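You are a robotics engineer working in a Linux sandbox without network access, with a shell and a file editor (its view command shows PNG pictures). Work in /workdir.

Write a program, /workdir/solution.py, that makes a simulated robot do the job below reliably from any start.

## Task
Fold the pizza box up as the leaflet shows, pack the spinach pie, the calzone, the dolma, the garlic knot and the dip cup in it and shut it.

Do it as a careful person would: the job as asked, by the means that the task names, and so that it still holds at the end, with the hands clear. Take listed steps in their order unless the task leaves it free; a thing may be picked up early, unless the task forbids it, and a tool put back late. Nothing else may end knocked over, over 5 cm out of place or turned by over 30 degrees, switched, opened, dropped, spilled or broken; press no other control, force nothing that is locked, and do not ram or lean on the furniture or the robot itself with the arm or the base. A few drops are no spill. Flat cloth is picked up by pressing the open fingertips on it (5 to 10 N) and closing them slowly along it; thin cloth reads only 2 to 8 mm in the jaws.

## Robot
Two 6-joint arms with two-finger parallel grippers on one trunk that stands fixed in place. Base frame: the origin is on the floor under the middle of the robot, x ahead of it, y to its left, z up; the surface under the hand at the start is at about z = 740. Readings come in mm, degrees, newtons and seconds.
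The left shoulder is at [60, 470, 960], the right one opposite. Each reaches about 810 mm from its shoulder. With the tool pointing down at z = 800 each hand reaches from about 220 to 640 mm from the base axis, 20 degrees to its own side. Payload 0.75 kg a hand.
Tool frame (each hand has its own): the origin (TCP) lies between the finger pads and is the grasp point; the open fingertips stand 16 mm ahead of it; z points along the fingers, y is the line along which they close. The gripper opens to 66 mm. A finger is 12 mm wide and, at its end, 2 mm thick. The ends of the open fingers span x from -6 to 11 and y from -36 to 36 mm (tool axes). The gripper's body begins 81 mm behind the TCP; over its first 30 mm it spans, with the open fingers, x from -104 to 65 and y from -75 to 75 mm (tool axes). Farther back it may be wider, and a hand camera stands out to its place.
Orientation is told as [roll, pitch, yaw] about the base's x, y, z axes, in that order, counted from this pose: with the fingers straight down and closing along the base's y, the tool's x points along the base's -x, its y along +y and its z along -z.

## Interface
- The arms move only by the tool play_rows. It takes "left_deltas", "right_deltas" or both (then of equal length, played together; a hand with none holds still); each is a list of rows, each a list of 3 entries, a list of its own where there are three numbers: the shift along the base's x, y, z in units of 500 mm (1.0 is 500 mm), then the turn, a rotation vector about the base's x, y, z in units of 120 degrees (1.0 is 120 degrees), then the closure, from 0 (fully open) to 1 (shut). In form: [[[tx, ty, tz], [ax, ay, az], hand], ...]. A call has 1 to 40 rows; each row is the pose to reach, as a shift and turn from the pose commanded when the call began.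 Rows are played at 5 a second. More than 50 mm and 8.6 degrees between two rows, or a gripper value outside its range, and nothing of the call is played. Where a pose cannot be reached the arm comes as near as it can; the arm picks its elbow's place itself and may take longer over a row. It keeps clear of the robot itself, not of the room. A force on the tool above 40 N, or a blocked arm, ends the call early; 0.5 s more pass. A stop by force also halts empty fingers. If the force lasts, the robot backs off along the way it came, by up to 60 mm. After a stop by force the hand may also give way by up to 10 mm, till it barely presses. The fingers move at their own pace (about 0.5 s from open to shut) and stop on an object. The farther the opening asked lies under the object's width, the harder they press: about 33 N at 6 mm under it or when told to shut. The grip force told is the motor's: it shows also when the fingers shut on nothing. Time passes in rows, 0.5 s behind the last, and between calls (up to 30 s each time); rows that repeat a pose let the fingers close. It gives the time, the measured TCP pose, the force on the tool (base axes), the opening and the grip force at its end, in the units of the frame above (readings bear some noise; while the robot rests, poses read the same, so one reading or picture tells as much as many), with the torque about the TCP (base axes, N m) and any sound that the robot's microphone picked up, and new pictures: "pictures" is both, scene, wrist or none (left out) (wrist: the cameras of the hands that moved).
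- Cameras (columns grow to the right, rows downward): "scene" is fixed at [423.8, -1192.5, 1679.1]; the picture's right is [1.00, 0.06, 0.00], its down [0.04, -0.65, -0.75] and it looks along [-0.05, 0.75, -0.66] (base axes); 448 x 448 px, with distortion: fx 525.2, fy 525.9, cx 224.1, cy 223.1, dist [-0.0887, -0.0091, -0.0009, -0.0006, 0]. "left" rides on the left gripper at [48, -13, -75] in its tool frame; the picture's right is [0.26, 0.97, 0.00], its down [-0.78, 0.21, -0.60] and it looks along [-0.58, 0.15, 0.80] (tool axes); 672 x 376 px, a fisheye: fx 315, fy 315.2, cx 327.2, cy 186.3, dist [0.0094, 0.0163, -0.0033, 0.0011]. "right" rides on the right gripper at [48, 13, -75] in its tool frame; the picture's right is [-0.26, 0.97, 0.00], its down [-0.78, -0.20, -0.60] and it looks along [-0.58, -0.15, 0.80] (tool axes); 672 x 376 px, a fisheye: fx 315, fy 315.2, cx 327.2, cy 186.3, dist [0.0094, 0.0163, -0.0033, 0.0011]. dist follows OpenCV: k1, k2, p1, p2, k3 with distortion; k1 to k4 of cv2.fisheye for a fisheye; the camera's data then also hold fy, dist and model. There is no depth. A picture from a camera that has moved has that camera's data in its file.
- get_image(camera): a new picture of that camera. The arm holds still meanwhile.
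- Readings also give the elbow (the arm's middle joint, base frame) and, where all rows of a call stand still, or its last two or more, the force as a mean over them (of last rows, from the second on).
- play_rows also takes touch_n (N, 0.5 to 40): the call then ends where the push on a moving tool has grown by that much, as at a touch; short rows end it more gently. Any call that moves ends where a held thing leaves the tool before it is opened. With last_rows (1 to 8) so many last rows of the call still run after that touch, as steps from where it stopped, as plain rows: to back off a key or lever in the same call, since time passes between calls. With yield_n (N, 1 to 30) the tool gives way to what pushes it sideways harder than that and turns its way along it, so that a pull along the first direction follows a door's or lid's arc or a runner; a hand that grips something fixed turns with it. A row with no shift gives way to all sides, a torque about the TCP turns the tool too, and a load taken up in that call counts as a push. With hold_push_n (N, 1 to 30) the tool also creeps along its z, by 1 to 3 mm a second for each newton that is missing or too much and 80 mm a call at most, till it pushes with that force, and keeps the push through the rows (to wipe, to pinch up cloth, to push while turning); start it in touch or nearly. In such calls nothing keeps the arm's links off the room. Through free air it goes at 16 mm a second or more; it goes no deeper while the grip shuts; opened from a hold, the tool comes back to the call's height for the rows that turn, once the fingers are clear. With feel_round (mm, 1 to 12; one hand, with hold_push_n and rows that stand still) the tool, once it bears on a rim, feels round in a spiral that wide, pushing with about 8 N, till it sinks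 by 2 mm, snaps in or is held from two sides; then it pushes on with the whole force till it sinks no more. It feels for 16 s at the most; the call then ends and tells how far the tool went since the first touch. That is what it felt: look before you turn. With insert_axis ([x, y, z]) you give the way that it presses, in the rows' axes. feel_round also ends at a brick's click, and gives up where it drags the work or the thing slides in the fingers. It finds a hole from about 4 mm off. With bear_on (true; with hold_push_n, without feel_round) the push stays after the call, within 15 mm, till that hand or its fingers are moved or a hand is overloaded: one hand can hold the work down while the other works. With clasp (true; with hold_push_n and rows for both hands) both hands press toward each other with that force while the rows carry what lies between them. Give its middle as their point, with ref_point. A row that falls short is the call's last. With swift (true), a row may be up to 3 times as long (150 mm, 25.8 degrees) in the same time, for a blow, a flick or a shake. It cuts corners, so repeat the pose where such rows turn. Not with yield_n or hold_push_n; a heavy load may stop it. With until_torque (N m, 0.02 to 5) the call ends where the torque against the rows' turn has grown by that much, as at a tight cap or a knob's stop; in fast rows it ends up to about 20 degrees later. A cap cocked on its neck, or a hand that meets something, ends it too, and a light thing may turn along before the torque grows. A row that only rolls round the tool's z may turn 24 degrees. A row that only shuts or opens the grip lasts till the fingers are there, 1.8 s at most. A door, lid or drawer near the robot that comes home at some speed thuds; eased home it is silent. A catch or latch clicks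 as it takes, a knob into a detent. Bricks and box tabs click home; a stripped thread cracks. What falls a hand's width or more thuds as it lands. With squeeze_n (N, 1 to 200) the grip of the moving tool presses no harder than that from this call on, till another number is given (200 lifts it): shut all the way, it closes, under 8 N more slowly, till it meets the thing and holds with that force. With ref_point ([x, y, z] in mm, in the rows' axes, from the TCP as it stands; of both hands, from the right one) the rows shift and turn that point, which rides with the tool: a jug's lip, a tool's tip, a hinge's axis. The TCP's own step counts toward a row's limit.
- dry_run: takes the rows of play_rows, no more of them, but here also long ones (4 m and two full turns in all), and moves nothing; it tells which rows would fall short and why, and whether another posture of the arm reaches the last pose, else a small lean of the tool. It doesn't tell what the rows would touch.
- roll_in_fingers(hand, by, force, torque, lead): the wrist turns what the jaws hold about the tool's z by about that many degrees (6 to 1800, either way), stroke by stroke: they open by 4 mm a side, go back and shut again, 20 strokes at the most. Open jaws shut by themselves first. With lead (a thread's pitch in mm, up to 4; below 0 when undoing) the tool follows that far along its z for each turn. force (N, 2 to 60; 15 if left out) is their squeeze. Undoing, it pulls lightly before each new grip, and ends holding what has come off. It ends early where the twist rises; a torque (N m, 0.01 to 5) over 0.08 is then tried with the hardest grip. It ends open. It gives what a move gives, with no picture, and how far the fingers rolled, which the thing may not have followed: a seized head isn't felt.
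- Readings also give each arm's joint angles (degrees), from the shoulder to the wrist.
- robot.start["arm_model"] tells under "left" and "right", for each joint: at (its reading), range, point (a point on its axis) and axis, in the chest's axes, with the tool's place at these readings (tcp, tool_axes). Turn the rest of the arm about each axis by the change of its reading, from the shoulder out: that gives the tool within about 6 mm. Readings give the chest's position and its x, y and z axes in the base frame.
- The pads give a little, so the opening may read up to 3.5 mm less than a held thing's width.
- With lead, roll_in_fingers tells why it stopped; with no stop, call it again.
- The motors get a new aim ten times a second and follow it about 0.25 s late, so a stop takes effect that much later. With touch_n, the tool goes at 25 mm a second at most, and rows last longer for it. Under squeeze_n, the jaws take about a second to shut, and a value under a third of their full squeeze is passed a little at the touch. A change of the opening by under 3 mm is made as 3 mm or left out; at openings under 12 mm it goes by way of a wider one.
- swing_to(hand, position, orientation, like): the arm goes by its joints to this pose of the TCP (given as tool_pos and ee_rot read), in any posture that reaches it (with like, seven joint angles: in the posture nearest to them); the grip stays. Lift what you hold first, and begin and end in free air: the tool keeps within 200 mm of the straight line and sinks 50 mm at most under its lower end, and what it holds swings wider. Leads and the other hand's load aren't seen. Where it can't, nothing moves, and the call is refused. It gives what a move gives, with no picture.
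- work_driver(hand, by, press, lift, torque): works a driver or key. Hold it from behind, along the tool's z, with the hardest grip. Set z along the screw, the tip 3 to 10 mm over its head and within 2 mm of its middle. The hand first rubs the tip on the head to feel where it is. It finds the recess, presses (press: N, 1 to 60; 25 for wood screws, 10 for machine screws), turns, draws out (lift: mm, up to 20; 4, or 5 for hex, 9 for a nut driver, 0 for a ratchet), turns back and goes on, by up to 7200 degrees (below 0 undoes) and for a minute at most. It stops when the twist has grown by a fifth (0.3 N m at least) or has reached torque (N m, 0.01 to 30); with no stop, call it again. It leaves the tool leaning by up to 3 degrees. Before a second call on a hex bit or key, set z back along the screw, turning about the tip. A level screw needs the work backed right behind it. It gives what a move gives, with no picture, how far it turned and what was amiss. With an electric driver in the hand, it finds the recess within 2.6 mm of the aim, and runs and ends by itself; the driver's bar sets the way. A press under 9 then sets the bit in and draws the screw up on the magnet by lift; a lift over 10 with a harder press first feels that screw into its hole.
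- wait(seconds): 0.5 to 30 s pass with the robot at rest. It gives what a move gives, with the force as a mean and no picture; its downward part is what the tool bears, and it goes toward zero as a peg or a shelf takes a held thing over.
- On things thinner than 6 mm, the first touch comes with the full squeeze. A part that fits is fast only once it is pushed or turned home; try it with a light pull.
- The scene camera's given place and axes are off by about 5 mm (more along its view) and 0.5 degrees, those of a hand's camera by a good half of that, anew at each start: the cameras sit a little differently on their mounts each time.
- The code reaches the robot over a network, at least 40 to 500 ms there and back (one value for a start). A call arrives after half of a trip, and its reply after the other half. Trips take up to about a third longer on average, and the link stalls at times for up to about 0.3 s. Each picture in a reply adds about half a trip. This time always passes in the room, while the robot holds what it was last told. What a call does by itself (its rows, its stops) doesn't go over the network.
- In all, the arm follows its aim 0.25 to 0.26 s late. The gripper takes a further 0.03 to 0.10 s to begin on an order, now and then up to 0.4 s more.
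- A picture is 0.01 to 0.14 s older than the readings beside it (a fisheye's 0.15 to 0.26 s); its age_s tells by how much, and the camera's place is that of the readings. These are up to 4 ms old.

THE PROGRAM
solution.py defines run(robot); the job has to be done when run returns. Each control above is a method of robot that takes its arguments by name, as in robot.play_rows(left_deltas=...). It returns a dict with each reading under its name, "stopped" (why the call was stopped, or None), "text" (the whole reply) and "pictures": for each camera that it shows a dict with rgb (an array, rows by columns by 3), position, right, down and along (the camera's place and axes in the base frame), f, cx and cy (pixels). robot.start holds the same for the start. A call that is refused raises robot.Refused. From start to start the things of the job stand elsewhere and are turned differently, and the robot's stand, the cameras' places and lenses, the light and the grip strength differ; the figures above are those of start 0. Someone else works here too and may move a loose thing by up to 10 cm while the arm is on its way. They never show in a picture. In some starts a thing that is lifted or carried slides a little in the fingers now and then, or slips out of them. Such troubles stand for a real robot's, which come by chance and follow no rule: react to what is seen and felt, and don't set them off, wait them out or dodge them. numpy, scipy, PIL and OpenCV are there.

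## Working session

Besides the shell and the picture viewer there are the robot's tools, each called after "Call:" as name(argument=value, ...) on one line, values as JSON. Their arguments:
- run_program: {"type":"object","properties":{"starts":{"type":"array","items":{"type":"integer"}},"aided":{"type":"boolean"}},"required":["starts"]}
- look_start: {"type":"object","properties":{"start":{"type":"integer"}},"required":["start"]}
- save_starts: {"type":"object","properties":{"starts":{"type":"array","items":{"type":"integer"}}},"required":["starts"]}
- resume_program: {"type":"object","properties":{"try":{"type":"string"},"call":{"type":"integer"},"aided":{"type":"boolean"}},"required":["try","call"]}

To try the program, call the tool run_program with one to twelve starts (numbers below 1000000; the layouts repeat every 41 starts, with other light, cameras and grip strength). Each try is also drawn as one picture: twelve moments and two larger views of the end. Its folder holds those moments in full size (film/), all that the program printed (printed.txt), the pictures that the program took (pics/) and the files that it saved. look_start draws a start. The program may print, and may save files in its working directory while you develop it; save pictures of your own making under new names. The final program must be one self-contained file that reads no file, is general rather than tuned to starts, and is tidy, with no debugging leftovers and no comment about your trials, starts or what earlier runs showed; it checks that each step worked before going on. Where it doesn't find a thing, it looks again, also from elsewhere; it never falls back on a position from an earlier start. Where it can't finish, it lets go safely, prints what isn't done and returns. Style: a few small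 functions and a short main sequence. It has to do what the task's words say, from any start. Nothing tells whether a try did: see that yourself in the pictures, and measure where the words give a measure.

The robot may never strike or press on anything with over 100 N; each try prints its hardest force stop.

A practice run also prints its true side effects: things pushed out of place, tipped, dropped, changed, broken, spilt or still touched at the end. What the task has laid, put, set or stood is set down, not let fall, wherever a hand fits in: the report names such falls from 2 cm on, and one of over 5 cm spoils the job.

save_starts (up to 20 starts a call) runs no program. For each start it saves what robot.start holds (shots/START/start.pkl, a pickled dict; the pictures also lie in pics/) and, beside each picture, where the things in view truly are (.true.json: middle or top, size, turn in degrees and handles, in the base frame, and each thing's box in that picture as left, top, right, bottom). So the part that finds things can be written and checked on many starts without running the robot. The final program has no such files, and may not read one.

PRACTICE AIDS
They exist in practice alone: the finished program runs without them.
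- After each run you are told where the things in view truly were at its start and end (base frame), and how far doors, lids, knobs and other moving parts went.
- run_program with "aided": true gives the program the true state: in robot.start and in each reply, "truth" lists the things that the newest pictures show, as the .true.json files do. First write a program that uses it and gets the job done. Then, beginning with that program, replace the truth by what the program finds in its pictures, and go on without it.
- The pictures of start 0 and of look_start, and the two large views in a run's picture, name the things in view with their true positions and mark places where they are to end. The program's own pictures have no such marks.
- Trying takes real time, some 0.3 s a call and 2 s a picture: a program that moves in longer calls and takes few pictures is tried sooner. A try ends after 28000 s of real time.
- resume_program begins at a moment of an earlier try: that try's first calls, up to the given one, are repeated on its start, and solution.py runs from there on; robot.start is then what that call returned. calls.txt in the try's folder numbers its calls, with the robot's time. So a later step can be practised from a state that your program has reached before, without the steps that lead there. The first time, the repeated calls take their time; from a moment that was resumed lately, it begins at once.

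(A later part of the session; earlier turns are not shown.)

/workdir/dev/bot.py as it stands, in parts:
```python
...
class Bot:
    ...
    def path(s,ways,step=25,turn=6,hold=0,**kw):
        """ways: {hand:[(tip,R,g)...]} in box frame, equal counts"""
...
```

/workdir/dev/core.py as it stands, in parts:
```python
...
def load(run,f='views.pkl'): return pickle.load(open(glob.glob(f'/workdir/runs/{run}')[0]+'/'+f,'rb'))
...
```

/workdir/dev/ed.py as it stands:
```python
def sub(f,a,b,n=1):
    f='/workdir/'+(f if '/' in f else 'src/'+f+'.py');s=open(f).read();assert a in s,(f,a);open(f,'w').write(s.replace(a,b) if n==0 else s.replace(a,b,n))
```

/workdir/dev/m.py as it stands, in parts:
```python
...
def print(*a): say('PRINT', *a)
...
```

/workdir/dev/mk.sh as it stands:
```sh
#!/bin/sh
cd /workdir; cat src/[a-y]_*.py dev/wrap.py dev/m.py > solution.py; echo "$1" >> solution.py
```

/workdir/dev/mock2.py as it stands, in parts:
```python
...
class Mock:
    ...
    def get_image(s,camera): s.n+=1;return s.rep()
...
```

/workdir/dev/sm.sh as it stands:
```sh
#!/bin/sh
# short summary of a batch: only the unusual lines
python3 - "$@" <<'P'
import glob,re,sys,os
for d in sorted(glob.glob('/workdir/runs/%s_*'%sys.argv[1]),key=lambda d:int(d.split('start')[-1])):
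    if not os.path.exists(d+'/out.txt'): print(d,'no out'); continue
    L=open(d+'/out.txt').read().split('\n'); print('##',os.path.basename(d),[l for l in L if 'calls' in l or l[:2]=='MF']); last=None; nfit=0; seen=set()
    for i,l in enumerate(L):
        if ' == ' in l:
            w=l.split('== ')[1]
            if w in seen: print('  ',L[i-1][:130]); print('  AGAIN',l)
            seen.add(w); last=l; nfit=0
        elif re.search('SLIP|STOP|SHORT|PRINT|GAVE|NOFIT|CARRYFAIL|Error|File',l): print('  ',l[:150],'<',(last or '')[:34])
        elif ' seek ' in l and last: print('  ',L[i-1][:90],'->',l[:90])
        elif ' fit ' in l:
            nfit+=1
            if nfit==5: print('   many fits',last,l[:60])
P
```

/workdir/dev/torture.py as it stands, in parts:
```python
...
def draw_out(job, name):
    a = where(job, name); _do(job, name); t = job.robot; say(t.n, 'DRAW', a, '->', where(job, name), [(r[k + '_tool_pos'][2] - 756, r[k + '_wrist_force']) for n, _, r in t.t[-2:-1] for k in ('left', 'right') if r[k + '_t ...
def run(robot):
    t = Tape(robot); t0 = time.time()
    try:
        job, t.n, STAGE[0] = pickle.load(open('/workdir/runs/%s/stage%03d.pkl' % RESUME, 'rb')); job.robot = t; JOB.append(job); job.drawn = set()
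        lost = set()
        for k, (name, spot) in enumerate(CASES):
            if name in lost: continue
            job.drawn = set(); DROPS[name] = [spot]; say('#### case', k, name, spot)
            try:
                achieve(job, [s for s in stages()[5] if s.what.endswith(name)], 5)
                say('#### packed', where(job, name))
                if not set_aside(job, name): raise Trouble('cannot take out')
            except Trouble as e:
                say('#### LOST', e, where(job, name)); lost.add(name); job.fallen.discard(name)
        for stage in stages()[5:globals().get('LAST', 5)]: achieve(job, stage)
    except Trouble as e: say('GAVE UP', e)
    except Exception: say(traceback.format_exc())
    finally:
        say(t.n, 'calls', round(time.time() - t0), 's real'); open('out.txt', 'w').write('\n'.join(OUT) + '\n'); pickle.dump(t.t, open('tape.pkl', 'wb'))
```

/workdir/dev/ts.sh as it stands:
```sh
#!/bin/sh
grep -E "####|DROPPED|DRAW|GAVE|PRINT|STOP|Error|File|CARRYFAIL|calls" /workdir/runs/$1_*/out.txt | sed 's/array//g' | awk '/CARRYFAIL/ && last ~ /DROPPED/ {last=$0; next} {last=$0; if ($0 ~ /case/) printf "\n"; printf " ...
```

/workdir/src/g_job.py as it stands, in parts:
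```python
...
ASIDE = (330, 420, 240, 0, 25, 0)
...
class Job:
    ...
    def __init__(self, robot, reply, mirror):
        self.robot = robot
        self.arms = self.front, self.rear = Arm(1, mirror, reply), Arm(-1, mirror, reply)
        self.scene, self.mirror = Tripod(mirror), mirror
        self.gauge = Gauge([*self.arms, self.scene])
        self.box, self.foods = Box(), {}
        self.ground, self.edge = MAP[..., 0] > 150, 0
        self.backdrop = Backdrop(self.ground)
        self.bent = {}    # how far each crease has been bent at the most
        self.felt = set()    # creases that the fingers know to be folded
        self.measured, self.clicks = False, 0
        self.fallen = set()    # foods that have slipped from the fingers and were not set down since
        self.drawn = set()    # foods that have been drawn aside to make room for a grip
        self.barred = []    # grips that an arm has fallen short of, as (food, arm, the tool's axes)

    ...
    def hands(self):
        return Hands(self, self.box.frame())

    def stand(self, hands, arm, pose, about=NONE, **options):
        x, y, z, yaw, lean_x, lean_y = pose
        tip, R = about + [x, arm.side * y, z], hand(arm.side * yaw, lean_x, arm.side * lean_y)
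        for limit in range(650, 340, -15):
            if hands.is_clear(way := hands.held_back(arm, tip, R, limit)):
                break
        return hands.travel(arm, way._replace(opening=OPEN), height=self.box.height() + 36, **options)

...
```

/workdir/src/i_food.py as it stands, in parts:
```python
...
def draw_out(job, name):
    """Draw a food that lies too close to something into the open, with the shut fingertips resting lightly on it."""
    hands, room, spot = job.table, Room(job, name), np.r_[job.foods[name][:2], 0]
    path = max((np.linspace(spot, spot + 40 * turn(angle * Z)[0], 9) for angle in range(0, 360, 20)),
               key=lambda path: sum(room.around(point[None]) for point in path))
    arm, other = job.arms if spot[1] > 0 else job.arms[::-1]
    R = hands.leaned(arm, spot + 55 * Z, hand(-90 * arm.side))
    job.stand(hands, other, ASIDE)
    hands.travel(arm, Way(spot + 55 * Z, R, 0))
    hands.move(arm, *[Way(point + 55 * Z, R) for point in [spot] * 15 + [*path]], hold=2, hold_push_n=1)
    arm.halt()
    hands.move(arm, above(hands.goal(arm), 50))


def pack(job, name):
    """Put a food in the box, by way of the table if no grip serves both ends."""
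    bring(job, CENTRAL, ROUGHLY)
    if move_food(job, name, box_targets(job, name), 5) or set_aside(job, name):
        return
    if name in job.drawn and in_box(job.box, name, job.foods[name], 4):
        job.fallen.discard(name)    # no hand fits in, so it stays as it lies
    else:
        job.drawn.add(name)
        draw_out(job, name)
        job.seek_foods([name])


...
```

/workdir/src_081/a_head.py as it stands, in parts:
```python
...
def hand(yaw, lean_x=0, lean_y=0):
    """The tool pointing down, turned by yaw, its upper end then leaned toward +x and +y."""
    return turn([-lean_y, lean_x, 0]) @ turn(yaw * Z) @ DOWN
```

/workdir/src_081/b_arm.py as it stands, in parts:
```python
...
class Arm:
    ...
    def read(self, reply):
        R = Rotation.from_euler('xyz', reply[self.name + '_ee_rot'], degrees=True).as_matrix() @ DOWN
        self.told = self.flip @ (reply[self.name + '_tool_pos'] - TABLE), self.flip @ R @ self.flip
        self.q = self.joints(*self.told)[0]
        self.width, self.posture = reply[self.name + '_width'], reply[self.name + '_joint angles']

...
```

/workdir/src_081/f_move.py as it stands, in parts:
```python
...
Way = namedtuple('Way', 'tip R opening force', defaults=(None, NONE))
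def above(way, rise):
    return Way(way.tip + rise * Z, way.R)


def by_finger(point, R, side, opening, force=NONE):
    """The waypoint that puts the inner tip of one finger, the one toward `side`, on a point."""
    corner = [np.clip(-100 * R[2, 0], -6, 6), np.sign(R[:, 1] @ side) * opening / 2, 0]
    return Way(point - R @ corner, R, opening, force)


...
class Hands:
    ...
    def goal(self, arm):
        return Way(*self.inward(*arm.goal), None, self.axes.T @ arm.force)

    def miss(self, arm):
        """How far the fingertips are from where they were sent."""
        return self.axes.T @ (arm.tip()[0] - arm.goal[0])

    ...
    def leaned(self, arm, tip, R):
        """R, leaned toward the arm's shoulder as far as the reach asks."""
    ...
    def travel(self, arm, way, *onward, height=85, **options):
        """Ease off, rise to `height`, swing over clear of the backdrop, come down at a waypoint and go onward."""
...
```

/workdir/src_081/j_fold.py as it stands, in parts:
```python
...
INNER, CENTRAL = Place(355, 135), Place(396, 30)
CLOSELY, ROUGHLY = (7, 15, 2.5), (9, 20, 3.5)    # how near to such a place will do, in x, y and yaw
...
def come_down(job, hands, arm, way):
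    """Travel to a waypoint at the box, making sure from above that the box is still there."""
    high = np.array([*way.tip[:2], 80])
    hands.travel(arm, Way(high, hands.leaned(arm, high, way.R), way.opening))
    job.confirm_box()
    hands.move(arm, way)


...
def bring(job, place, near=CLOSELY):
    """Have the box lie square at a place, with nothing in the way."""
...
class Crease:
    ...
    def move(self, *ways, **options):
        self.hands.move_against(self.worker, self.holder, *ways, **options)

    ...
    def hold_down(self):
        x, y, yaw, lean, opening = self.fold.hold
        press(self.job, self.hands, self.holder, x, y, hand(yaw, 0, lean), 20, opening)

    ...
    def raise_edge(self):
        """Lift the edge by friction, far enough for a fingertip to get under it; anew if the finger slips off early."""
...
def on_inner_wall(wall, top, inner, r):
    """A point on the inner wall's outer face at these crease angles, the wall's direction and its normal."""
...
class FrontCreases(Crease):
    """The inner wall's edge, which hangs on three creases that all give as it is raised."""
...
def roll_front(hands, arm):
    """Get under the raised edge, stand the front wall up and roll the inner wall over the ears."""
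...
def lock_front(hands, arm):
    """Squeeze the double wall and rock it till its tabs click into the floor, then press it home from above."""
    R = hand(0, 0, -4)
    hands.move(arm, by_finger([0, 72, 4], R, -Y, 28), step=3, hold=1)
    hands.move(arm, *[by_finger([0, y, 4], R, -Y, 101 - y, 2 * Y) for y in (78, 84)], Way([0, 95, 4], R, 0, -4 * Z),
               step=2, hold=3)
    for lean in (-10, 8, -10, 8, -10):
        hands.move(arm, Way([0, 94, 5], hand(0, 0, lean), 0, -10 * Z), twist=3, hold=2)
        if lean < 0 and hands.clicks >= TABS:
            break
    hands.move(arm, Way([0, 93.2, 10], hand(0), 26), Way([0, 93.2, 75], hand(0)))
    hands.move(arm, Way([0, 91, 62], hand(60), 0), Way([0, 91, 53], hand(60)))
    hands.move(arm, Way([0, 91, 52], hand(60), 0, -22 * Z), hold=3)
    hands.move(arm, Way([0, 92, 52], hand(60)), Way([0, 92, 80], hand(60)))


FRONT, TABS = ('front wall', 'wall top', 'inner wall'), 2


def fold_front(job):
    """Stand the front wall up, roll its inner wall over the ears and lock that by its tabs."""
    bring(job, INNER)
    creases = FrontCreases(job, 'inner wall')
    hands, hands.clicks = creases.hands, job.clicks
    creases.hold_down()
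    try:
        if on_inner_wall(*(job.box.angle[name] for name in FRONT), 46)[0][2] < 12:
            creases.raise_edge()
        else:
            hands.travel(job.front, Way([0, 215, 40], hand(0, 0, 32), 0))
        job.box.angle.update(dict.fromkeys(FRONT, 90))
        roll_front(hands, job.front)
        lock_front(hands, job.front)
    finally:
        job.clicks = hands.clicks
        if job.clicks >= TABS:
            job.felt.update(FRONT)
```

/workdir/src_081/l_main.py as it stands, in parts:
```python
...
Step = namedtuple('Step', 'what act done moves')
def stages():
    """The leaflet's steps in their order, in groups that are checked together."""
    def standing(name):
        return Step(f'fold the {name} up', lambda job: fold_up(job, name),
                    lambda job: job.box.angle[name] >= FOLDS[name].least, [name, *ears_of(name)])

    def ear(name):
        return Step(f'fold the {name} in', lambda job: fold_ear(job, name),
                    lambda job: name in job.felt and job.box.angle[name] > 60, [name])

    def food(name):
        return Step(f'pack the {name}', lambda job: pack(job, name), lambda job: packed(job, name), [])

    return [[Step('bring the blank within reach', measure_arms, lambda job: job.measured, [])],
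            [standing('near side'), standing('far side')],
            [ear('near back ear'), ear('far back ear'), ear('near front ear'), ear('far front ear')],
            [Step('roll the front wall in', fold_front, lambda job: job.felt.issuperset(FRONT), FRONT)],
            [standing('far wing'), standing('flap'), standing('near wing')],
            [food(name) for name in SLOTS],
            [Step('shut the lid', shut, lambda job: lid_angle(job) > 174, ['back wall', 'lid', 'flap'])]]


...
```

```bash
cd /workdir/dev && python3 - <<'P'
from ed import sub
sub('j_fold','''    """Squeeze the double wall and rock it till its tabs click into the floor, then press it home from above."""
''','''    """Squeeze the double wall and rock it till its tabs click into the floor."""
''')
sub('j_fold','''    hands.move(arm, Way([0, 91, 62], hand(60), 0), Way([0, 91, 53], hand(60)))
''','''

def press_front(hands, arm):
    hands.move(arm, Way([0, 91, 62], hand(60), 0), Way([0, 91, 53], hand(60)))
''')
s=open('/workdir/src/j_fold.py').read()
i=s.index('def fold_front(job):')
s=s[:i]+'''def fold_front(job):
    """Stand the front wall up, roll its inner wall over the ears, lock that by its tabs and press it home."""
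    bring(job, INNER)
    creases, angles = FrontCreases(job, 'inner wall'), [job.box.angle[name] for name in FRONT]
    hands, hands.clicks = creases.hands, job.clicks
    creases.hold_down()
    job.box.angle.update(dict.fromkeys(FRONT, 90))
    try:
        if sum(angles) > 245:
            come_down(job, hands, job.front, by_finger([0, 72, 10], hand(0), -Y, 40))
        else:
            if on_inner_wall(*angles, 46)[0][2] < 12:
                creases.raise_edge()
            else:
                hands.travel(job.front, Way([0, 215, 40], hand(0, 0, 32), 0))
            roll_front(hands, job.front)
        lock_front(hands, job.front)
        press_front(hands, job.front)
        job.pressed = True
    finally:
        job.clicks = hands.clicks
        if job.clicks >= TABS:
            job.felt.update(FRONT)

'''
open('/workdir/src/j_fold.py','w').write(s)
P
cd /workdir; grep -n "def scan_crease" -A22 src/e_fit.py; grep -n "def misfit" -A16 src/*.py | cut -d- -f3- | head -30
```

```text
154:def scan_crease(box, name, views):
155-    """Set a crease to the angle at which the box covers the most card and the least table."""
156-    votes, expected, scores = [view.votes() for view in views], box.angle[name], {}
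157-    for angle in range(-60 if 'ear' in name.split() else 0, 141, 5):
158-        box.angle[name] = angle
159-        faces = box.faces()
160-        covered = sum((view.cover(faces) * vote).sum() for view, vote in zip(views, votes))
161-        scores[angle] = covered - 2 * abs(angle - expected)
162-    box.angle[name] = max(scores, key=scores.get)
163-
164-
165-def misfit(box, views):
166-    """The share of the box's place in the pictures at which the table shows instead."""
167-    faces = box.faces()
168-    masks = [cv2.erode(view.cover(faces), np.ones((5, 5))) > 0 for view in views]
169-    table, card = np.sum([(view.table[mask].sum(), view.card[mask].sum()) for view, mask in zip(views, masks)], axis=0)
170-    return table / (table + card + 100)
171-
172-
src/e_fit.py:165:def misfit(box, views):
    """The share of the box's place in the pictures at which the table shows instead."""
    faces = box.faces()
    masks = [cv2.erode(view.cover(faces), np.ones((5, 5))) > 0 for view in views]
    table, card = np.sum([(view.table[mask].sum(), view.card[mask].sum()) for view, mask in zip(views, masks)], axis=0)
    return table / (table + card + 100)
```

```bash
cd /workdir/dev && python3 - <<'P'
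from ed import sub
s=open('/workdir/src/j_fold.py').read()
i=s.index("    hands.move(arm, Way([0, 93.2, 10], hand(0), 26), Way([0, 93.2, 75], hand(0)))")
s=s[:i]+'''    hands.move(arm, Way([0, 93.2, 10], hand(0), 26), Way([0, 93.2, 75], hand(0)))


FRONT, TABS = ('front wall', 'wall top', 'inner wall'), 2


def fold_front(job):
    """Stand the front wall up, roll its inner wall over the ears and lock that by its tabs."""
    bring(job, INNER)
    creases, angles = FrontCreases(job, 'inner wall'), [job.box.angle[name] for name in FRONT]
    hands, hands.clicks = creases.hands, job.clicks
    creases.hold_down()
    try:
        if sum(angles) > 245:
            come_down(job, hands, job.front, by_finger([0, 72, 10], hand(0), -Y, 40))
        else:
            if on_inner_wall(*angles, 46)[0][2] < 12:
                creases.raise_edge()
            else:
                hands.travel(job.front, Way([0, 215, 40], hand(0, 0, 32), 0))
            job.box.angle.update(dict.fromkeys(FRONT, 90))
            roll_front(hands, job.front)
        lock_front(hands, job.front)
    finally:
        job.clicks = hands.clicks
        if job.clicks >= TABS:
            job.felt.update(FRONT)


def press_front(job):
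    """Press the locked front wall home from above."""
    bring(job, INNER, ROUGHLY)
    hands, arm, R = job.hands, job.front, hand(60)
    come_down(job, hands, arm, Way([0, 91, 62], R, 0))
    hands.move(arm, Way([0, 91, 53], R))
    hands.move(arm, Way([0, 91, 52], R, 0, -22 * Z), hold=3)
    hands.move(arm, Way([0, 92, 52], R), Way([0, 92, 80], R))
    job.pressed = True


'''
open('/workdir/src/j_fold.py','w').write(s)
sub('l_main','''            [Step('roll the front wall in', fold_front, lambda job: job.felt.issuperset(FRONT), FRONT)],
''','''            [Step('roll the front wall in', fold_front, lambda job: job.felt.issuperset(FRONT), FRONT),
             Step('press the front wall home', press_front, lambda job: job.pressed, FRONT)],
''')
sub('g_job','''        self.measured, self.clicks = False, 0
''','''        self.measured, self.pressed, self.clicks = False, False, 0
''')
s=open('/workdir/src/i_food.py').read()
i=s.index("    R = hands.leaned(arm, spot + 55 * Z, hand(-90 * arm.side))"); j=s.index("def pack(job, name):")
s=s[:i]+'''    R = hands.leaned(arm, spot + 55 * Z, hand(-90 * arm.side))
    job.stand(hands, other, ASIDE)
    hands.travel(arm, Way(spot + 62 * Z, R, 0), hold=2)
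    free = hands.miss(arm)[2]
    for z in range(58, 14, -2):
        hands.move(arm, Way(spot + z * Z, R), hold=1)
        if hands.miss(arm)[2] > free + 2.5:
            break
    hands.move(arm, *[Way(point + z * Z, R) for point in path], hold=2)
    hands.move(arm, above(hands.goal(arm), 50))


'''+s[j:]
open('/workdir/src/i_food.py','w').write(s)
sub('dev/wrap.py' if 0 else 'dev/m.py',"job.drawn = set()","job.drawn = set(); job.pressed = first > 3")
sub('dev/torture.py',"JOB.append(job); job.drawn = set()","JOB.append(job); job.drawn = set(); job.pressed = True")
P
cd /workdir; sh dev/mk.sh "LAST=4"
```

```text
(no output)
```

Call:
run_program(starts=[2058,2052], aided=true)

```text
start 2058: the program ran to its end; ended at 911 s after 270 calls; force stops 0; side effects: none; picture: runs/086_start2058/film.png
truly, at the start (base frame, mm): pizza box middle [334.0, 168.0, 741.0], turned 177.0 degrees; spinach pie middle [583.0, 336.0, 751.0], turned 62.0 degrees; pizza box inside top [334.0, 166.0, 743.0], turned 177.0 degrees; calzone middle [314.0, 450.0, 751.0], turned -105.0 degrees; dolma middle [249.0, -363.0, 750.0], turned 26.0 degrees; garlic knot middle [449.0, -274.0, 751.0], turned 41.0 degrees; pizza box front wall middle [340.0, 289.0, 741.0], turned to -0.0 degrees (shut 90.0, open 0.0); pizza box wall top middle [341.0, 317.0, 741.0], turned to -0.0 degrees (shut 90.0, open 0.0); pizza box inner wall middle [343.0, 344.0, 741.0], turned to 0.0 degrees (shut 90.0, open 0.0); pizza box lid middle [323.0, -69.0, 741.0], turned to 0.0 degrees (shut 90.0, open 0.0); pizza box left front ear middle [456.0, 285.0, 741.0], turned to -0.0 degrees (shut 90.0, open 0.0); pizza box left lid wing middle [429.0, -78.0, 741.0], turned to 0.0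 degrees (shut 90.0, open 0.0); pizza box right front ear middle [224.0, 296.0, 741.0], turned to -0.0 degrees (shut 90.0, open 0.0); pizza box lid flap middle [318.0, -181.0, 741.0], turned to 0.0 degrees (shut 90.0, open 0.0); pizza box back wall middle [329.0, 47.0, 741.0], turned to -0.0 degrees (shut 90.0, open 0.0); pizza box right lid wing middle [217.0, -68.0, 741.0], turned to 0.0 degrees (shut 90.0, open 0.0)
truly, at the end (base frame, mm): pizza box middle [352.0, 150.0, 742.0], turned -178.0 degrees; spinach pie middle [399.0, 469.0, 751.0], turned 1.0 degrees; pizza box inside top [352.0, 149.0, 743.0], turned -178.0 degrees; calzone middle [314.0, 450.0, 751.0], turned -105.0 degrees; dolma middle [249.0, -363.0, 750.0], turned 26.0 degrees; garlic knot middle [397.0, -370.0, 751.0], turned 11.0 degrees; dip cup middle [483.0, 454.0, 752.0], turned -64.0 degrees; pizza box wall top middle [350.0, 244.0, 790.0], turned to 91.7 degrees (shut 90.0, open 0.0); pizza box front wall middle [349.0, 247.0, 766.0], turned to 89.4 degrees (shut 90.0, open 0.0); pizza box inner wall middle [350.0, 240.0, 766.0], turned to 87.4 degrees (shut 90.0, open 0.0); pizza box lid flap middle [362.0, -198.0, 742.0], turned to 0.1 degrees (shut 90.0, open 0.0); pizza box right side middle [261.0, 148.0, 766.0], turned to 90.0 degrees (shut 90.0, open 0.0); pizza box left side middle [443.0, 153.0, 766.0], turned to 90.6 degrees (shut 90.0, open 0.0); pizza box lid middle [359.0, -87.0, 741.0], turned to 0.1 degrees (shut 90.0, open 0.0); pizza box right lid wing middle [253.0, -93.0, 742.0], turned to 0.2 degrees (shut 90.0, open 0.0); pizza box right back ear middle [291.0, 57.0, 766.0], turned to 94.0 degrees (shut 90.0, open 0.0)
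truly, parts that move: pizza box front wall turns from 90 (shut) to 0 (open) degrees: -0 at the start, -0 to 90.5 on the way, 89.4 at the end; pizza box wall top turns from 90 (shut) to 0 (open) degrees: -0 at the start, -0.1 to 97.8 on the way, 91.7 at the end; pizza box inner wall turns from 90 (shut) to 0 (open) degrees: 0 at the start, -0.1 to 108.6 on the way, 87.4 at the end; pizza box lid turns from 90 (shut) to 0 (open) degrees: 0 at the start, -0.3 to 3.3 on the way, 0.1 at the end; pizza box left front ear turns from 90 (shut) to 0 (open) degrees: -0 at the start, -74 to 149.9 on the way, 89.6 at the end; pizza box left lid wing turns from 90 (shut) to 0 (open) degrees: 0 at the start, 0 to 0.2 on the way, 0.2 at the end; pizza box right front ear turns from 90 (shut) to 0 (open) degrees: -0 at the start, -57.1 to 147.3 on the way, 89.6 at the end; pizza box lid flap turns from 90 (shut) to 0 (open) degrees: 0 at the start, 0 to 0.2 on the way, 0.1 at the end

start 2052: the program ran to its end; ended at 884 s after 301 calls; force stops 0; side effects: none; picture: runs/086_start2052/film.png
truly, at the start (base frame, mm): pizza box middle [424.0, -93.0, 741.0], turned 10.0 degrees; spinach pie middle [465.0, 349.0, 751.0], turned 19.0 degrees; pizza box inside top [424.0, -91.0, 743.0], turned 10.0 degrees; calzone middle [365.0, 438.0, 751.0], turned -133.0 degrees; dolma middle [399.0, -416.0, 750.0], turned 166.0 degrees; garlic knot middle [533.0, -367.0, 751.0], turned -11.0 degrees; dip cup middle [581.0, 284.0, 752.0], turned 60.0 degrees; pizza box front wall middle [445.0, -212.0, 741.0], turned to -0.0 degrees (shut 90.0, open 0.0); pizza box left side middle [310.0, -113.0, 741.0], turned to 0.0 degrees (shut 90.0, open 0.0); pizza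 box left front ear middle [331.0, -233.0, 741.0], turned to -0.0 degrees (shut 90.0, open 0.0); pizza box wall top middle [450.0, -239.0, 741.0], turned to -0.0 degrees (shut 90.0, open 0.0); pizza box inner wall middle [454.0, -266.0, 741.0], turned to 0.0 degrees (shut 90.0, open 0.0); pizza box left lid wing middle [278.0, 126.0, 741.0], turned to 0.0 degrees (shut 90.0, open 0.0); pizza box lid middle [383.0, 141.0, 741.0], turned to 0.0 degrees (shut 90.0, open 0.0); pizza box right side middle [539.0, -73.0, 741.0], turned to 0.0 degrees (shut 90.0, open 0.0); pizza box right front ear middle [559.0, -193.0, 741.0], turned to -0.0 degrees (shut 90.0, open 0.0)
truly, at the end (base frame, mm): pizza box middle [347.0, -146.0, 742.0], turned 0.0 degrees; spinach pie middle [411.0, 383.0, 751.0], turned 89.0 degrees; pizza box inside top [347.0, -144.0, 743.0], turned 0.0 degrees; calzone middle [365.0, 438.0, 751.0], turned -133.0 degrees; dolma middle [393.0, -451.0, 750.0], turned -179.0 degrees; garlic knot middle [474.0, -451.0, 751.0], turned -11.0 degrees; dip cup middle [502.0, 383.0, 752.0], turned 90.0 degrees; pizza box wall top middle [347.0, -239.0, 790.0], turned to 91.0 degrees (shut 90.0, open 0.0); pizza box front wall middle [347.0, -243.0, 766.0], turned to 89.4 degrees (shut 90.0, open 0.0); pizza box inner wall middle [347.0, -236.0, 766.0], turned to 88.2 degrees (shut 90.0, open 0.0); pizza box left front ear middle [285.0, -239.0, 766.0], turned to 89.6 degrees (shut 90.0, open 0.0); pizza box right front ear middle [409.0, -240.0, 766.0], turned to 89.6 degrees (shut 90.0, open 0.0); pizza box lid flap middle [349.0, 203.0, 742.0], turned to 0.2 degrees (shut 90.0, open 0.0); pizza box left side middle [256.0, -145.0, 766.0], turned to 90.4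 degrees (shut 90.0, open 0.0); pizza box right side middle [439.0, -146.0, 766.0], turned to 90.1 degrees (shut 90.0, open 0.0); pizza box lid middle [349.0, 91.0, 741.0], turned to 0.1 degrees (shut 90.0, open 0.0)
truly, parts that move: pizza box front wall turns from 90 (shut) to 0 (open) degrees: -0 at the start, -0 to 90.6 on the way, 89.4 at the end; pizza box left side turns from 90 (shut) to 0 (open) degrees: 0 at the start, 0 to 155.4 on the way, 90.4 at the end; pizza box left front ear turns from 90 (shut) to 0 (open) degrees: -0 at the start, -61 to 147.2 on the way, 89.6 at the end; pizza box wall top turns from 90 (shut) to 0 (open) degrees: -0 at the start, -0.1 to 98 on the way, 91 at the end; pizza box inner wall turns from 90 (shut) to 0 (open) degrees: 0 at the start, -0.1 to 109.4 on the way, 88.2 at the end; pizza box left lid wing turns from 90 (shut) to 0 (open) degrees: 0 at the start, 0 to 0.3 on the way, 0.2 at the end; pizza box lid turns from 90 (shut) to 0 (open) degrees: 0 at the start, -0.1 to 2.7 on the way, 0.1 at the end; pizza box right side turns from 90 (shut) to 0 (open) degrees: 0 at the start, 0 to 160 on the way, 90.1 at the end
```

```bash
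cd /workdir && sh dev/sm.sh 086; grep -n swing_to runs/083_start2058/calls.txt | tr '\n' ';'; echo; grep -n swing_to runs/086_start2058/calls.txt | tr '\n' ';'; echo; head -30 runs/086_start2058/out.txt | cut -c1-140; diff <(cut -d' ' -f1,4 runs/083_start2058/calls.txt | head -130) <(cut -d' ' -f1,4 runs/086_start2058/calls.txt | head -130) | head -8
```

```text
## 086_start2052 ['MF 35 0.0 0.0 0.0 0.0', '301 calls 547 s real']
## 086_start2058 ['MF 33 0.0 0.0 0.0 0.0', '270 calls 538 s real']
2:2 2.2 s swing_to;5:5 6.6 s swing_to;71:71 207.5 s swing_to;74:74 213.7 s swing_to;133:133 378.3 s swing_to;136:136 384.8 s swing_to;
2:2 2.2 s swing_to;5:5 6.6 s swing_to;
2 anchor left [-1 -0 0.]
5 anchor right [-0 -0 -0.]
17 fit 996 0.000 [336 165 -2.] [ 1.1 -2.6 0.3]
17 seek ('spin', 584, 334, 60) ('calz', 314, 448, 255) ('dolm', 250, -364, 30) ('garl', 449, -275, 0) ('dip ', 558, 112, 0)
edge 184.0
17 == bring the blank within reach
19 see spina [583 332 60.] 0.90 d=2 [ 0 -4.] 
20 see spina [582 333 60.] 0.89 d=1 [-0 -3.] 
29 carry spina l cost 35 [400 464 0.] w 53.7
30 see spina [399 465 0.] 0.91 d=1 [ 0 -4.] 
32 see garli [ 451 -275 0.] 0.83 d=2 [ 2 -1.] 
33 see garli [ 452 -274 0.] 0.82 d=2 [3 0.] 
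42 carry garli r cost 24 [ 400 -368 0.] w 48.8
43 see garli [ 399 -371 0.] 0.84 d=3 [ 2 -1.] 
45 see dip c [558 112 0.] 0.90 d=0 [ 1 -4.] 
46 see dip c [558 112 0.] 0.89 d=0 [ 1 -4.] 
55 carry dip c l cost 51 [480 448 0.] w 62.0
56 see dip c [482 450 0.] 0.90 d=2 [-1 -4.] 
71 fit 463 0.000 [400 141 -1.] [ 1.7 -2.5 0.3]
90 fit 2021 0.001 [401 140 -1.] [ 2.2 -3.4 0.1]
93 fit 463 0.000 [401 140 -1.] [ 2.8 -3.4 0.5]
93 == fold the near side up
115 fit 502 0.000 [403 141 -2.] [ 1.9 -3.6 0 ] ns=94/92 nfe=-32/-31 nbe=-30/-31
115 == fold the far side up
130 fit 482 0.000 [362 136 -1.] [ 1.7 -3.7 0.2]
145 fit 478 0.000 [355 134 -0.] [ 1.9 -3.7 0.3]
167 fit 515 0.001 [354 138 1.] [ 2.1 -3.6 0.1] fs=97/95 ffe=-42/-42 fbe=-42/-42
167 == fold the near back ear in
183 fit 515 0.001 [355 139 1.] [ 2.5 -4.1 0.3] nbe=94/94
183 == fold the far back ear in
71c71
< 71 swing_to
---
> 71 get_image
74c74
< 74 swing_to
---
> 74 play_rows
```

```bash
cd /workdir && sed -n 56,75p runs/083_start2058/calls.txt | tr '\n' ';'; echo; sed -n 56,75p runs/086_start2058/calls.txt | tr '\n' ';'; echo; sed -n 112,137p runs/083_start2058/calls.txt | tr '\n' ';'; echo; python3 - <<'P'
import pickle,numpy as np
t=pickle.load(open('/workdir/runs/086_start2058/tape.pkl','rb'))
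for n,k,r in t[56:72]:
    if 'left_tool_pos' in r: print(n,k,r['left_tool_pos'],r['left_wrist_force'],r['right_tool_pos'],r['right_wrist_force'])
P
ls runs/083_start2058/pics | grep png | sed -n 18,50p | tr '\n' ' '
```

```text
56 173.6 s play_rows;57 179.8 s play_rows;58 180.3 s get_image;59 182.2 s play_rows;60 184.9 s play_rows;61 185.4 s get_image;62 191.8 s play_rows;63 192.2 s get_image;64 194.1 s play_rows;65 196.8 s play_rows;66 197.3 s get_image;67 199.2 s play_rows;68 202.1 s play_rows;69 204.7 s play_rows;70 206.3 s play_rows;71 207.5 s swing_to;72 210.7 s play_rows;73 212.5 s play_rows;74 213.7 s swing_to;75 217.0 s play_rows;
56 177.9 s play_rows;57 184.3 s play_rows;58 184.7 s get_image;59 186.6 s play_rows;60 189.3 s play_rows;61 189.8 s get_image;62 196.3 s play_rows;63 196.7 s get_image;64 198.6 s play_rows;65 201.3 s play_rows;66 201.7 s get_image;67 206.8 s play_rows;68 209.0 s play_rows;69 212.1 s play_rows;70 215.2 s play_rows;71 215.9 s get_image;72 217.8 s play_rows;73 219.2 s play_rows;74 224.4 s play_rows;75 230.3 s play_rows;
112 337.0 s play_rows;113 337.7 s get_image;114 342.2 s play_rows;115 342.7 s get_image;116 344.5 s play_rows;117 347.9 s play_rows;118 348.4 s get_image;119 351.5 s play_rows;120 352.8 s play_rows;121 354.6 s play_rows;122 357.0 s play_rows;123 359.4 s play_rows;124 361.0 s play_rows;125 362.9 s play_rows;126 364.9 s play_rows;127 366.3 s play_rows;128 368.0 s play_rows;129 370.0 s play_rows;130 372.9 s play_rows;131 375.5 s play_rows;132 377.2 s play_rows;133 378.3 s swing_to;134 381.8 s play_rows;135 383.6 s play_rows;136 384.8 s swing_to;137 388.6 s play_rows;
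57 play_rows [337.8, 221.7, 838.6] [0.0, -1.4, 1.3] [337.2, -418.2, 1003.5] [0.7, -0.3, -0.6]
59 play_rows [339.8, 223.0, 778.7] [1.6, -0.2, 2.7] [337.2, -418.2, 1003.6] [1.1, 0.6, 0.1]
60 play_rows [338.1, 224.4, 761.6] [-0.8, 1.2, 15.7] [337.2, -418.2, 1003.7] [0.5, 0.3, -0.9]
62 play_rows [338.2, 224.4, 761.6] [-0.2, 1.5, 15.2] [325.4, -67.4, 838.4] [-0.5, -0.3, 2.1]
64 play_rows [338.2, 224.4, 761.6] [-1.6, 2.3, 16.7] [325.3, -67.3, 777.2] [0.6, 1.7, 1.3]
65 play_rows [338.3, 224.4, 761.5] [0.6, 0.8, 15.1] [324.3, -68.7, 762.0] [-2.2, -3.0, 19.4]
67 play_rows [408.1, 192.2, 761.4] [-8.0, 6.3, 15.2] [398.5, -94.3, 761.7] [-11.0, -3.4, 17.9]
68 play_rows [410.0, 189.6, 787.4] [1.1, -0.7, -3.6] [408.8, -99.6, 784.2] [-0.2, 0.5, -3.0]
69 play_rows [398.7, 308.4, 924.5] [5.0, -3.2, -1.2] [409.4, -98.8, 786.1] [0.0, 0.0, -3.0]
70 play_rows [398.4, 308.7, 924.7] [4.4, -2.5, -0.6] [396.1, -189.3, 925.9] [3.3, 3.6, -2.1]
72 play_rows [399.2, 312.9, 924.6] [4.6, -3.4, -0.8] [396.1, -189.5, 926.4] [3.0, 3.6, -2.4]
039_scene.png 044_left.png 047_right.png 048_right.png 049_scene.png 055_scene.png 059_right.png 062_left.png 064_left.png 065_scene.png 071_scene.png 075_left.png 078_scene.png 081_scene.png 083_scene.png 086_scene.png 092_left.png 096_right.png 097_scene.png 099_scene.png 102_scene.png 104_scene.png 107_scene.png 110_left.png 111_right.png 113_scene.png 116_left.png 117_left.png 119_left.png 120_left.png 121_left.png 123_left.png 124_left.png 
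```

```bash
cd /workdir && cat > solution.py <<'P'
def run(robot):
    s = robot.start
    print(s['text'][:900])
    r = robot.get_image(camera='scene')
    for t in r.get('truth', []):
        if t['name'] in ('pizza box',) or abs(t.get('now', 0)) > 1: print(t['name'], t['centre'], t.get('now'), t.get('yaw'), t.get('tilt'))
P
```

```text
(no output)
```

Call:
resume_program(try="083_start2058", call=67, aided=true)

```text
start 2058: the program ran to its end; ended at 200 s after 1 calls; force stops 1, the hardest at 40 N; side effects: side box is still touched; side box lid is still touched; picture: runs/087_start2058/film.png
truly, at the start (base frame, mm): pizza box middle [334.0, 168.0, 741.0], turned 177.0 degrees; spinach pie middle [583.0, 336.0, 751.0], turned 62.0 degrees; pizza box inside top [334.0, 166.0, 743.0], turned 177.0 degrees; calzone middle [314.0, 450.0, 751.0], turned -105.0 degrees; dolma middle [249.0, -363.0, 750.0], turned 26.0 degrees; garlic knot middle [449.0, -274.0, 751.0], turned 41.0 degrees; pizza box front wall middle [340.0, 289.0, 741.0], turned to -0.0 degrees (shut 90.0, open 0.0); pizza box wall top middle [341.0, 317.0, 741.0], turned to -0.0 degrees (shut 90.0, open 0.0); pizza box inner wall middle [343.0, 344.0, 741.0], turned to 0.0 degrees (shut 90.0, open 0.0); pizza box lid middle [323.0, -69.0, 741.0], turned to 0.0 degrees (shut 90.0, open 0.0); pizza box left front ear middle [456.0, 285.0, 741.0], turned to -0.0 degrees (shut 90.0, open 0.0); pizza box left lid wing middle [429.0, -78.0, 741.0], turned to 0.0 degrees (shut 90.0, open 0.0); pizza box right front ear middle [224.0, 296.0, 741.0], turned to -0.0 degrees (shut 90.0, open 0.0); pizza box lid flap middle [318.0, -181.0, 741.0], turned to 0.0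 degrees (shut 90.0, open 0.0); pizza box back wall middle [329.0, 47.0, 741.0], turned to -0.0 degrees (shut 90.0, open 0.0); pizza box right lid wing middle [217.0, -68.0, 741.0], turned to 0.0 degrees (shut 90.0, open 0.0)
truly, at the end (base frame, mm): pizza box middle [339.0, 167.0, 742.0], turned 177.0 degrees; spinach pie middle [398.0, 469.0, 751.0], turned 2.0 degrees; pizza box inside top [339.0, 165.0, 743.0], turned 177.0 degrees; calzone middle [314.0, 450.0, 751.0], turned -105.0 degrees; dolma middle [249.0, -363.0, 750.0], turned 26.0 degrees; garlic knot middle [400.0, -370.0, 751.0], turned 11.0 degrees; dip cup middle [485.0, 456.0, 752.0], turned -64.0 degrees; pizza box lid middle [328.0, -70.0, 741.0], turned to 0.0 degrees (shut 90.0, open 0.0); pizza box front wall middle [346.0, 288.0, 742.0], turned to 0.0 degrees (shut 90.0, open 0.0); pizza box wall top middle [347.0, 316.0, 742.0], turned to -0.0 degrees (shut 90.0, open 0.0); pizza box right lid wing middle [221.0, -68.0, 742.0], turned to 0.1 degrees (shut 90.0, open 0.0); pizza box left lid wing middle [433.0, -79.0, 742.0], turned to 0.1 degrees (shut 90.0, open 0.0); pizza box back wall middle [333.0, 46.0, 741.0], turned to -0.0 degrees (shut 90.0, open 0.0); pizza box lid flap middle [322.0, -181.0, 742.0], turned to 0.1 degrees (shut 90.0, open 0.0); pizza box left side middle [456.0, 161.0, 742.0], turned to 0.0 degrees (shut 90.0, open 0.0); pizza box inner wall middle [348.0, 343.0, 742.0], turned to -0.0 degrees (shut 90.0, open 0.0)
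truly, parts that move: pizza box front wall turns from 90 (shut) to 0 (open) degrees: -0 at the start, -0 to -0 on the way, 0 at the end; pizza box wall top turns from 90 (shut) to 0 (open) degrees: -0 at the start, -0 to -0 on the way, -0 at the end; pizza box inner wall turns from 90 (shut) to 0 (open) degrees: 0 at the start, 0 to 0 on the way, -0 at the end; pizza box lid turns from 90 (shut) to 0 (open) degrees: 0 at the start, 0 to 0 on the way, 0 at the end; pizza box left front ear turns from 90 (shut) to 0 (open) degrees: -0 at the start, -0 to -0 on the way, 0 at the end; pizza box left lid wing turns from 90 (shut) to 0 (open) degrees: 0 at the start, 0 to 0.1 on the way, 0.1 at the end; pizza box right front ear turns from 90 (shut) to 0 (open) degrees: -0 at the start, -0 to -0 on the way, 0 at the end; pizza box lid flap turns from 90 (shut) to 0 (open) degrees: 0 at the start, 0 to 0.1 on the way, 0.1 at the end
time: 199.2
left_tool_pos: [344.6, 222.0, 761.6]
left_ee_rot: [-2.3, -10.5, -86.4]
left_wrist_force: [3.7, -2.0, 0.2]
left_wrist_torque: [0.07, 0.08, -0.06]
left_width: 0.1
left_gripper_force: 0.4
left_joint angles: [36.0, 26.2, 0.0, 118.5, 18.4, 31.7, -66.0]
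left_elbow: [210.3, 361.0, 1203.0]
right_tool_pos: [328.4, -70.1, 762.1]
right_ee_rot: [2.8, -9.4, 85.5]
right_wrist_force: [0.2, 0.4, 3.6]
right_wrist_torque: [0.04, -0.06, -0.01]
right_width: 0.0
right_gripper_force: 18.0
right_joint angles: [53.1, 38.6, 0.0, 92.8, 10.9, 42.7, -40.4]
right_elbow: [199.9, -283.2, 1156.9]
left joints allow a turn about the tool's z of: [110.0, -240.0]
right joints allow a turn about the tool's z of: [210.0, -130.0]
chest position: [0.0, 0.0, 959.9]
chest axes: [[1.0, 0.0, 0.0001], [0.0, 1.0, 0.0], [-0.0001, 0.0, 1.0]]
stops so far: 1, the hardest at 40 N
stopped in row 4 (left hand): the force on th
pizza box [339.0, 167.0, 742.0] None 177.0 0
```

```bash
cd /workdir && python3 - <<'P'
import sys; sys.path.insert(0,'dev')
from ed import sub
sub('dev/torture.py',"[(r[k + '_tool_pos'][2] - 756, r[k + '_wrist_force']) for n, _, r in t.t[-2:-1] for k in ('left', 'right') if r[k + '_tool_pos'][2] < 850]","[(round(r[k + '_tool_pos'][2] - 756), round(r[k + '_wrist_force'][2])) for n, _, r in t.t[-6:-1] for k in ('left', 'right') if r[k + '_tool_pos'][2] < 850]")
P
sh dev/mk.sh "RESUME=('080_start6',376); CASES=[('calzone',(-4,-308)),('spinach pie',(62,-300)),('calzone',(-66,-200)),('spinach pie',(-10,-312)),('calzone',(-62,-312)),('dip cup',(-50,-296))]"; cat dev/torture.py >> solution.py
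```

```text
(no output)
```

Call:
resume_program(try="080_start6", call=376, aided=true)

```text
start 6: the program ran to its end; ended at 3427 s after 767 calls; force stops 0; side effects: side calzone was dropped, not set down; side pie was dropped, not set down; spinach pie was let fall 5 cm into its place; calzone was let fall 6 cm into its place; picture: runs/088_start6/film.png
truly, at the start (base frame, mm): pizza box middle [360.0, 45.0, 741.0], turned -5.0 degrees; spinach pie middle [592.0, 396.0, 751.0], turned -105.0 degrees; pizza box inside top [360.0, 47.0, 743.0], turned -5.0 degrees; calzone middle [573.0, 222.0, 751.0], turned -27.0 degrees; dolma middle [286.0, -213.0, 750.0], turned 4.0 degrees; garlic knot middle [409.0, -245.0, 751.0], turned 5.0 degrees; dip cup middle [233.0, 489.0, 752.0], turned 110.0 degrees; pizza box right lid wing middle [486.0, 276.0, 741.0], turned to 0.0 degrees (shut 90.0, open 0.0); pizza box lid flap middle [388.0, 393.0, 741.0], turned to 0.0 degrees (shut 90.0, open 0.0); pizza box lid middle [379.0, 282.0, 741.0], turned to 0.0 degrees (shut 90.0, open 0.0); pizza box front wall middle [350.0, -76.0, 741.0], turned to -0.0 degrees (shut 90.0, open 0.0); pizza box wall top middle [348.0, -103.0, 741.0], turned to -0.0 degrees (shut 90.0, open 0.0); pizza box inner wall middle [346.0, -131.0, 741.0], turned to 0.0 degrees (shut 90.0, open 0.0); pizza box right back ear middle [486.0, 156.0, 741.0], turned to 0.0 degrees (shut 90.0, open 0.0); pizza box left front ear middle [235.0, -67.0, 741.0], turned to -0.0 degrees (shut 90.0, open 0.0); pizza box right front ear middle [466.0, -86.0, 741.0], turned to -0.0 degrees (shut 90.0, open 0.0)
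truly, at the end (base frame, mm): pizza box middle [390.0, -26.0, 741.0], turned -1.0 degrees; spinach pie middle [415.0, 251.0, 760.0], turned 78.0 degrees; pizza box inside top [390.0, -25.0, 743.0], turned -1.0 degrees; calzone middle [361.0, 129.0, 754.0], turned -162.0 degrees; dolma middle [324.0, -447.0, 750.0], turned 90.0 degrees; garlic knot middle [404.0, -447.0, 751.0], turned -26.0 degrees; dip cup middle [395.0, 397.0, 752.0], turned -12.0 degrees; pizza box lid flap middle [397.0, 311.0, 760.0], turned to 65.1 degrees (shut 90.0, open 0.0); pizza box lid middle [395.0, 211.0, 741.0], turned to -0.0 degrees (shut 90.0, open 0.0); pizza box left lid wing middle [310.0, 216.0, 761.0], turned to 96.7 degrees (shut 90.0, open 0.0); pizza box right lid wing middle [485.0, 212.0, 760.0], turned to 80.9 degrees (shut 90.0, open 0.0); pizza box back wall middle [393.0, 95.0, 741.0], turned to 0.0 degrees (shut 90.0, open 0.0); pizza box right back ear middle [456.0, 64.0, 766.0], turned to 92.7 degrees (shut 90.0, open 0.0); pizza box left back ear middle [328.0, 66.0, 766.0], turned to 93.9 degrees (shut 90.0, open 0.0); pizza box wall top middle [388.0, -120.0, 791.0], turned to 89.9 degrees (shut 90.0, open 0.0); pizza box front wall middle [388.0, -123.0, 766.0], turned to 89.4 degrees (shut 90.0, open 0.0)
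truly, parts that move: pizza box right lid wing turns from 90 (shut) to 0 (open) degrees: 0 at the start, 0 to 99.8 on the way, 80.9 at the end; pizza box lid flap turns from 90 (shut) to 0 (open) degrees: 0 at the start, 0 to 67.2 on the way, 65.1 at the end; pizza box lid turns from 90 (shut) to 0 (open) degrees: 0 at the start, -0.1 to 0 on the way, -0 at the end; pizza box front wall turns from 90 (shut) to 0 (open) degrees: -0 at the start, -0 to 89.4 on the way, 89.4 at the end; pizza box wall top turns from 90 (shut) to 0 (open) degrees: -0 at the start, -0 to 90 on the way, 89.9 at the end; pizza box inner wall turns from 90 (shut) to 0 (open) degrees: 0 at the start, 0 to 89.3 on the way, 89.3 at the end; pizza box right back ear turns from 90 (shut) to 0 (open) degrees: 0 at the start, 0 to 93 on the way, 92.7 at the end; pizza box left front ear turns from 90 (shut) to 0 (open) degrees: -0 at the start, -0 to 89.6 on the way, 89.6 at the end
```

```bash
cd /workdir && sh dev/ts.sh 088
```

```text
case 0 calzone (-4, -308) | 416 DROPPED calzone (([ -11., -310., 14.]), 0, -179.0) | 464 DRAW (([ -11., -309., 14.]), 0) -> (([ -15., -272., 14.]), 0) [(26, 2), (24, 3), (24, 6), (23, 12), (24, 7)] | packed (([-38., -41., 14.]), 0) | 
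case 1 spinach pie (62, -300) | 539 DROPPED spinach pie (([ 45., -316., 23.]), 57, 29.0) | 589 DRAW (([ 45., -316., 23.]), 57) -> (([ 66., -309., 23.]), 60) [(22, 2), (20, 2), (18, 2), (15, 2), (14, -1)] | 638 DRAW (([ 64., -309., 23.]), 60) -> (([ 79., -304., 20.]), 90) [(22, 3), (19, 2), (18, 4), (15, 3), (15, -4)] | PRINT pack the spinach pie: not to be seen: spinach pie | 703 DRAW (([ 64., -308., 20.]), 90) -> (([ 26., -287., 20.]), 90) [(44, 4), (42, 4), (40, 4), (38, 5), (36, -3)] | PRINT pack the spinach pie: not to be seen: spinach pie | 763 DRAW (([ 26., -287., 20.]), 90) -> (([ 23., -285., 20.]), 90) [(22, 2), (20, 3), (18, 3), (16, 2), (15, -3)] | PRINT pack the spinach pie: not to be seen: spinach pie | LOST could not pack the spinach pie in 5 tries (([ 24., -285., 20.]), 90) | 
case 2 calzone (-66, -200) | 807 DROPPED calzone (([ -31., -160., 14.]), 180, -162.0) | PRINT pack the calzone: not to be seen: calzone | PRINT pack the calzone: the calzone is not where it was seen | PRINT pack the calzone: the calzone is not where it was seen | PRINT pack the calzone: the calzone is not where it was seen | PRINT pack the calzone: not to be seen: calzone | LOST could not pack the calzone in 5 tries (([ -31., -160., 14.]), 180) | 
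case 5 dip cup (-50, -296) | PRINT pack the dip cup: not to be seen: calzone | 1029 DROPPED dip cup (([ -47., -305., 15.]), 0, -72.0) | 1077 DRAW (([ -47., -305., 15.]), 0) -> (([ -24., -274., 15.]), 0) [(29, 2), (26, 3), (26, 8), (26, 14), (26, 10)] | packed (([-52., 18., 15.]), 0) | 1143 calls 1436 s real | 
```

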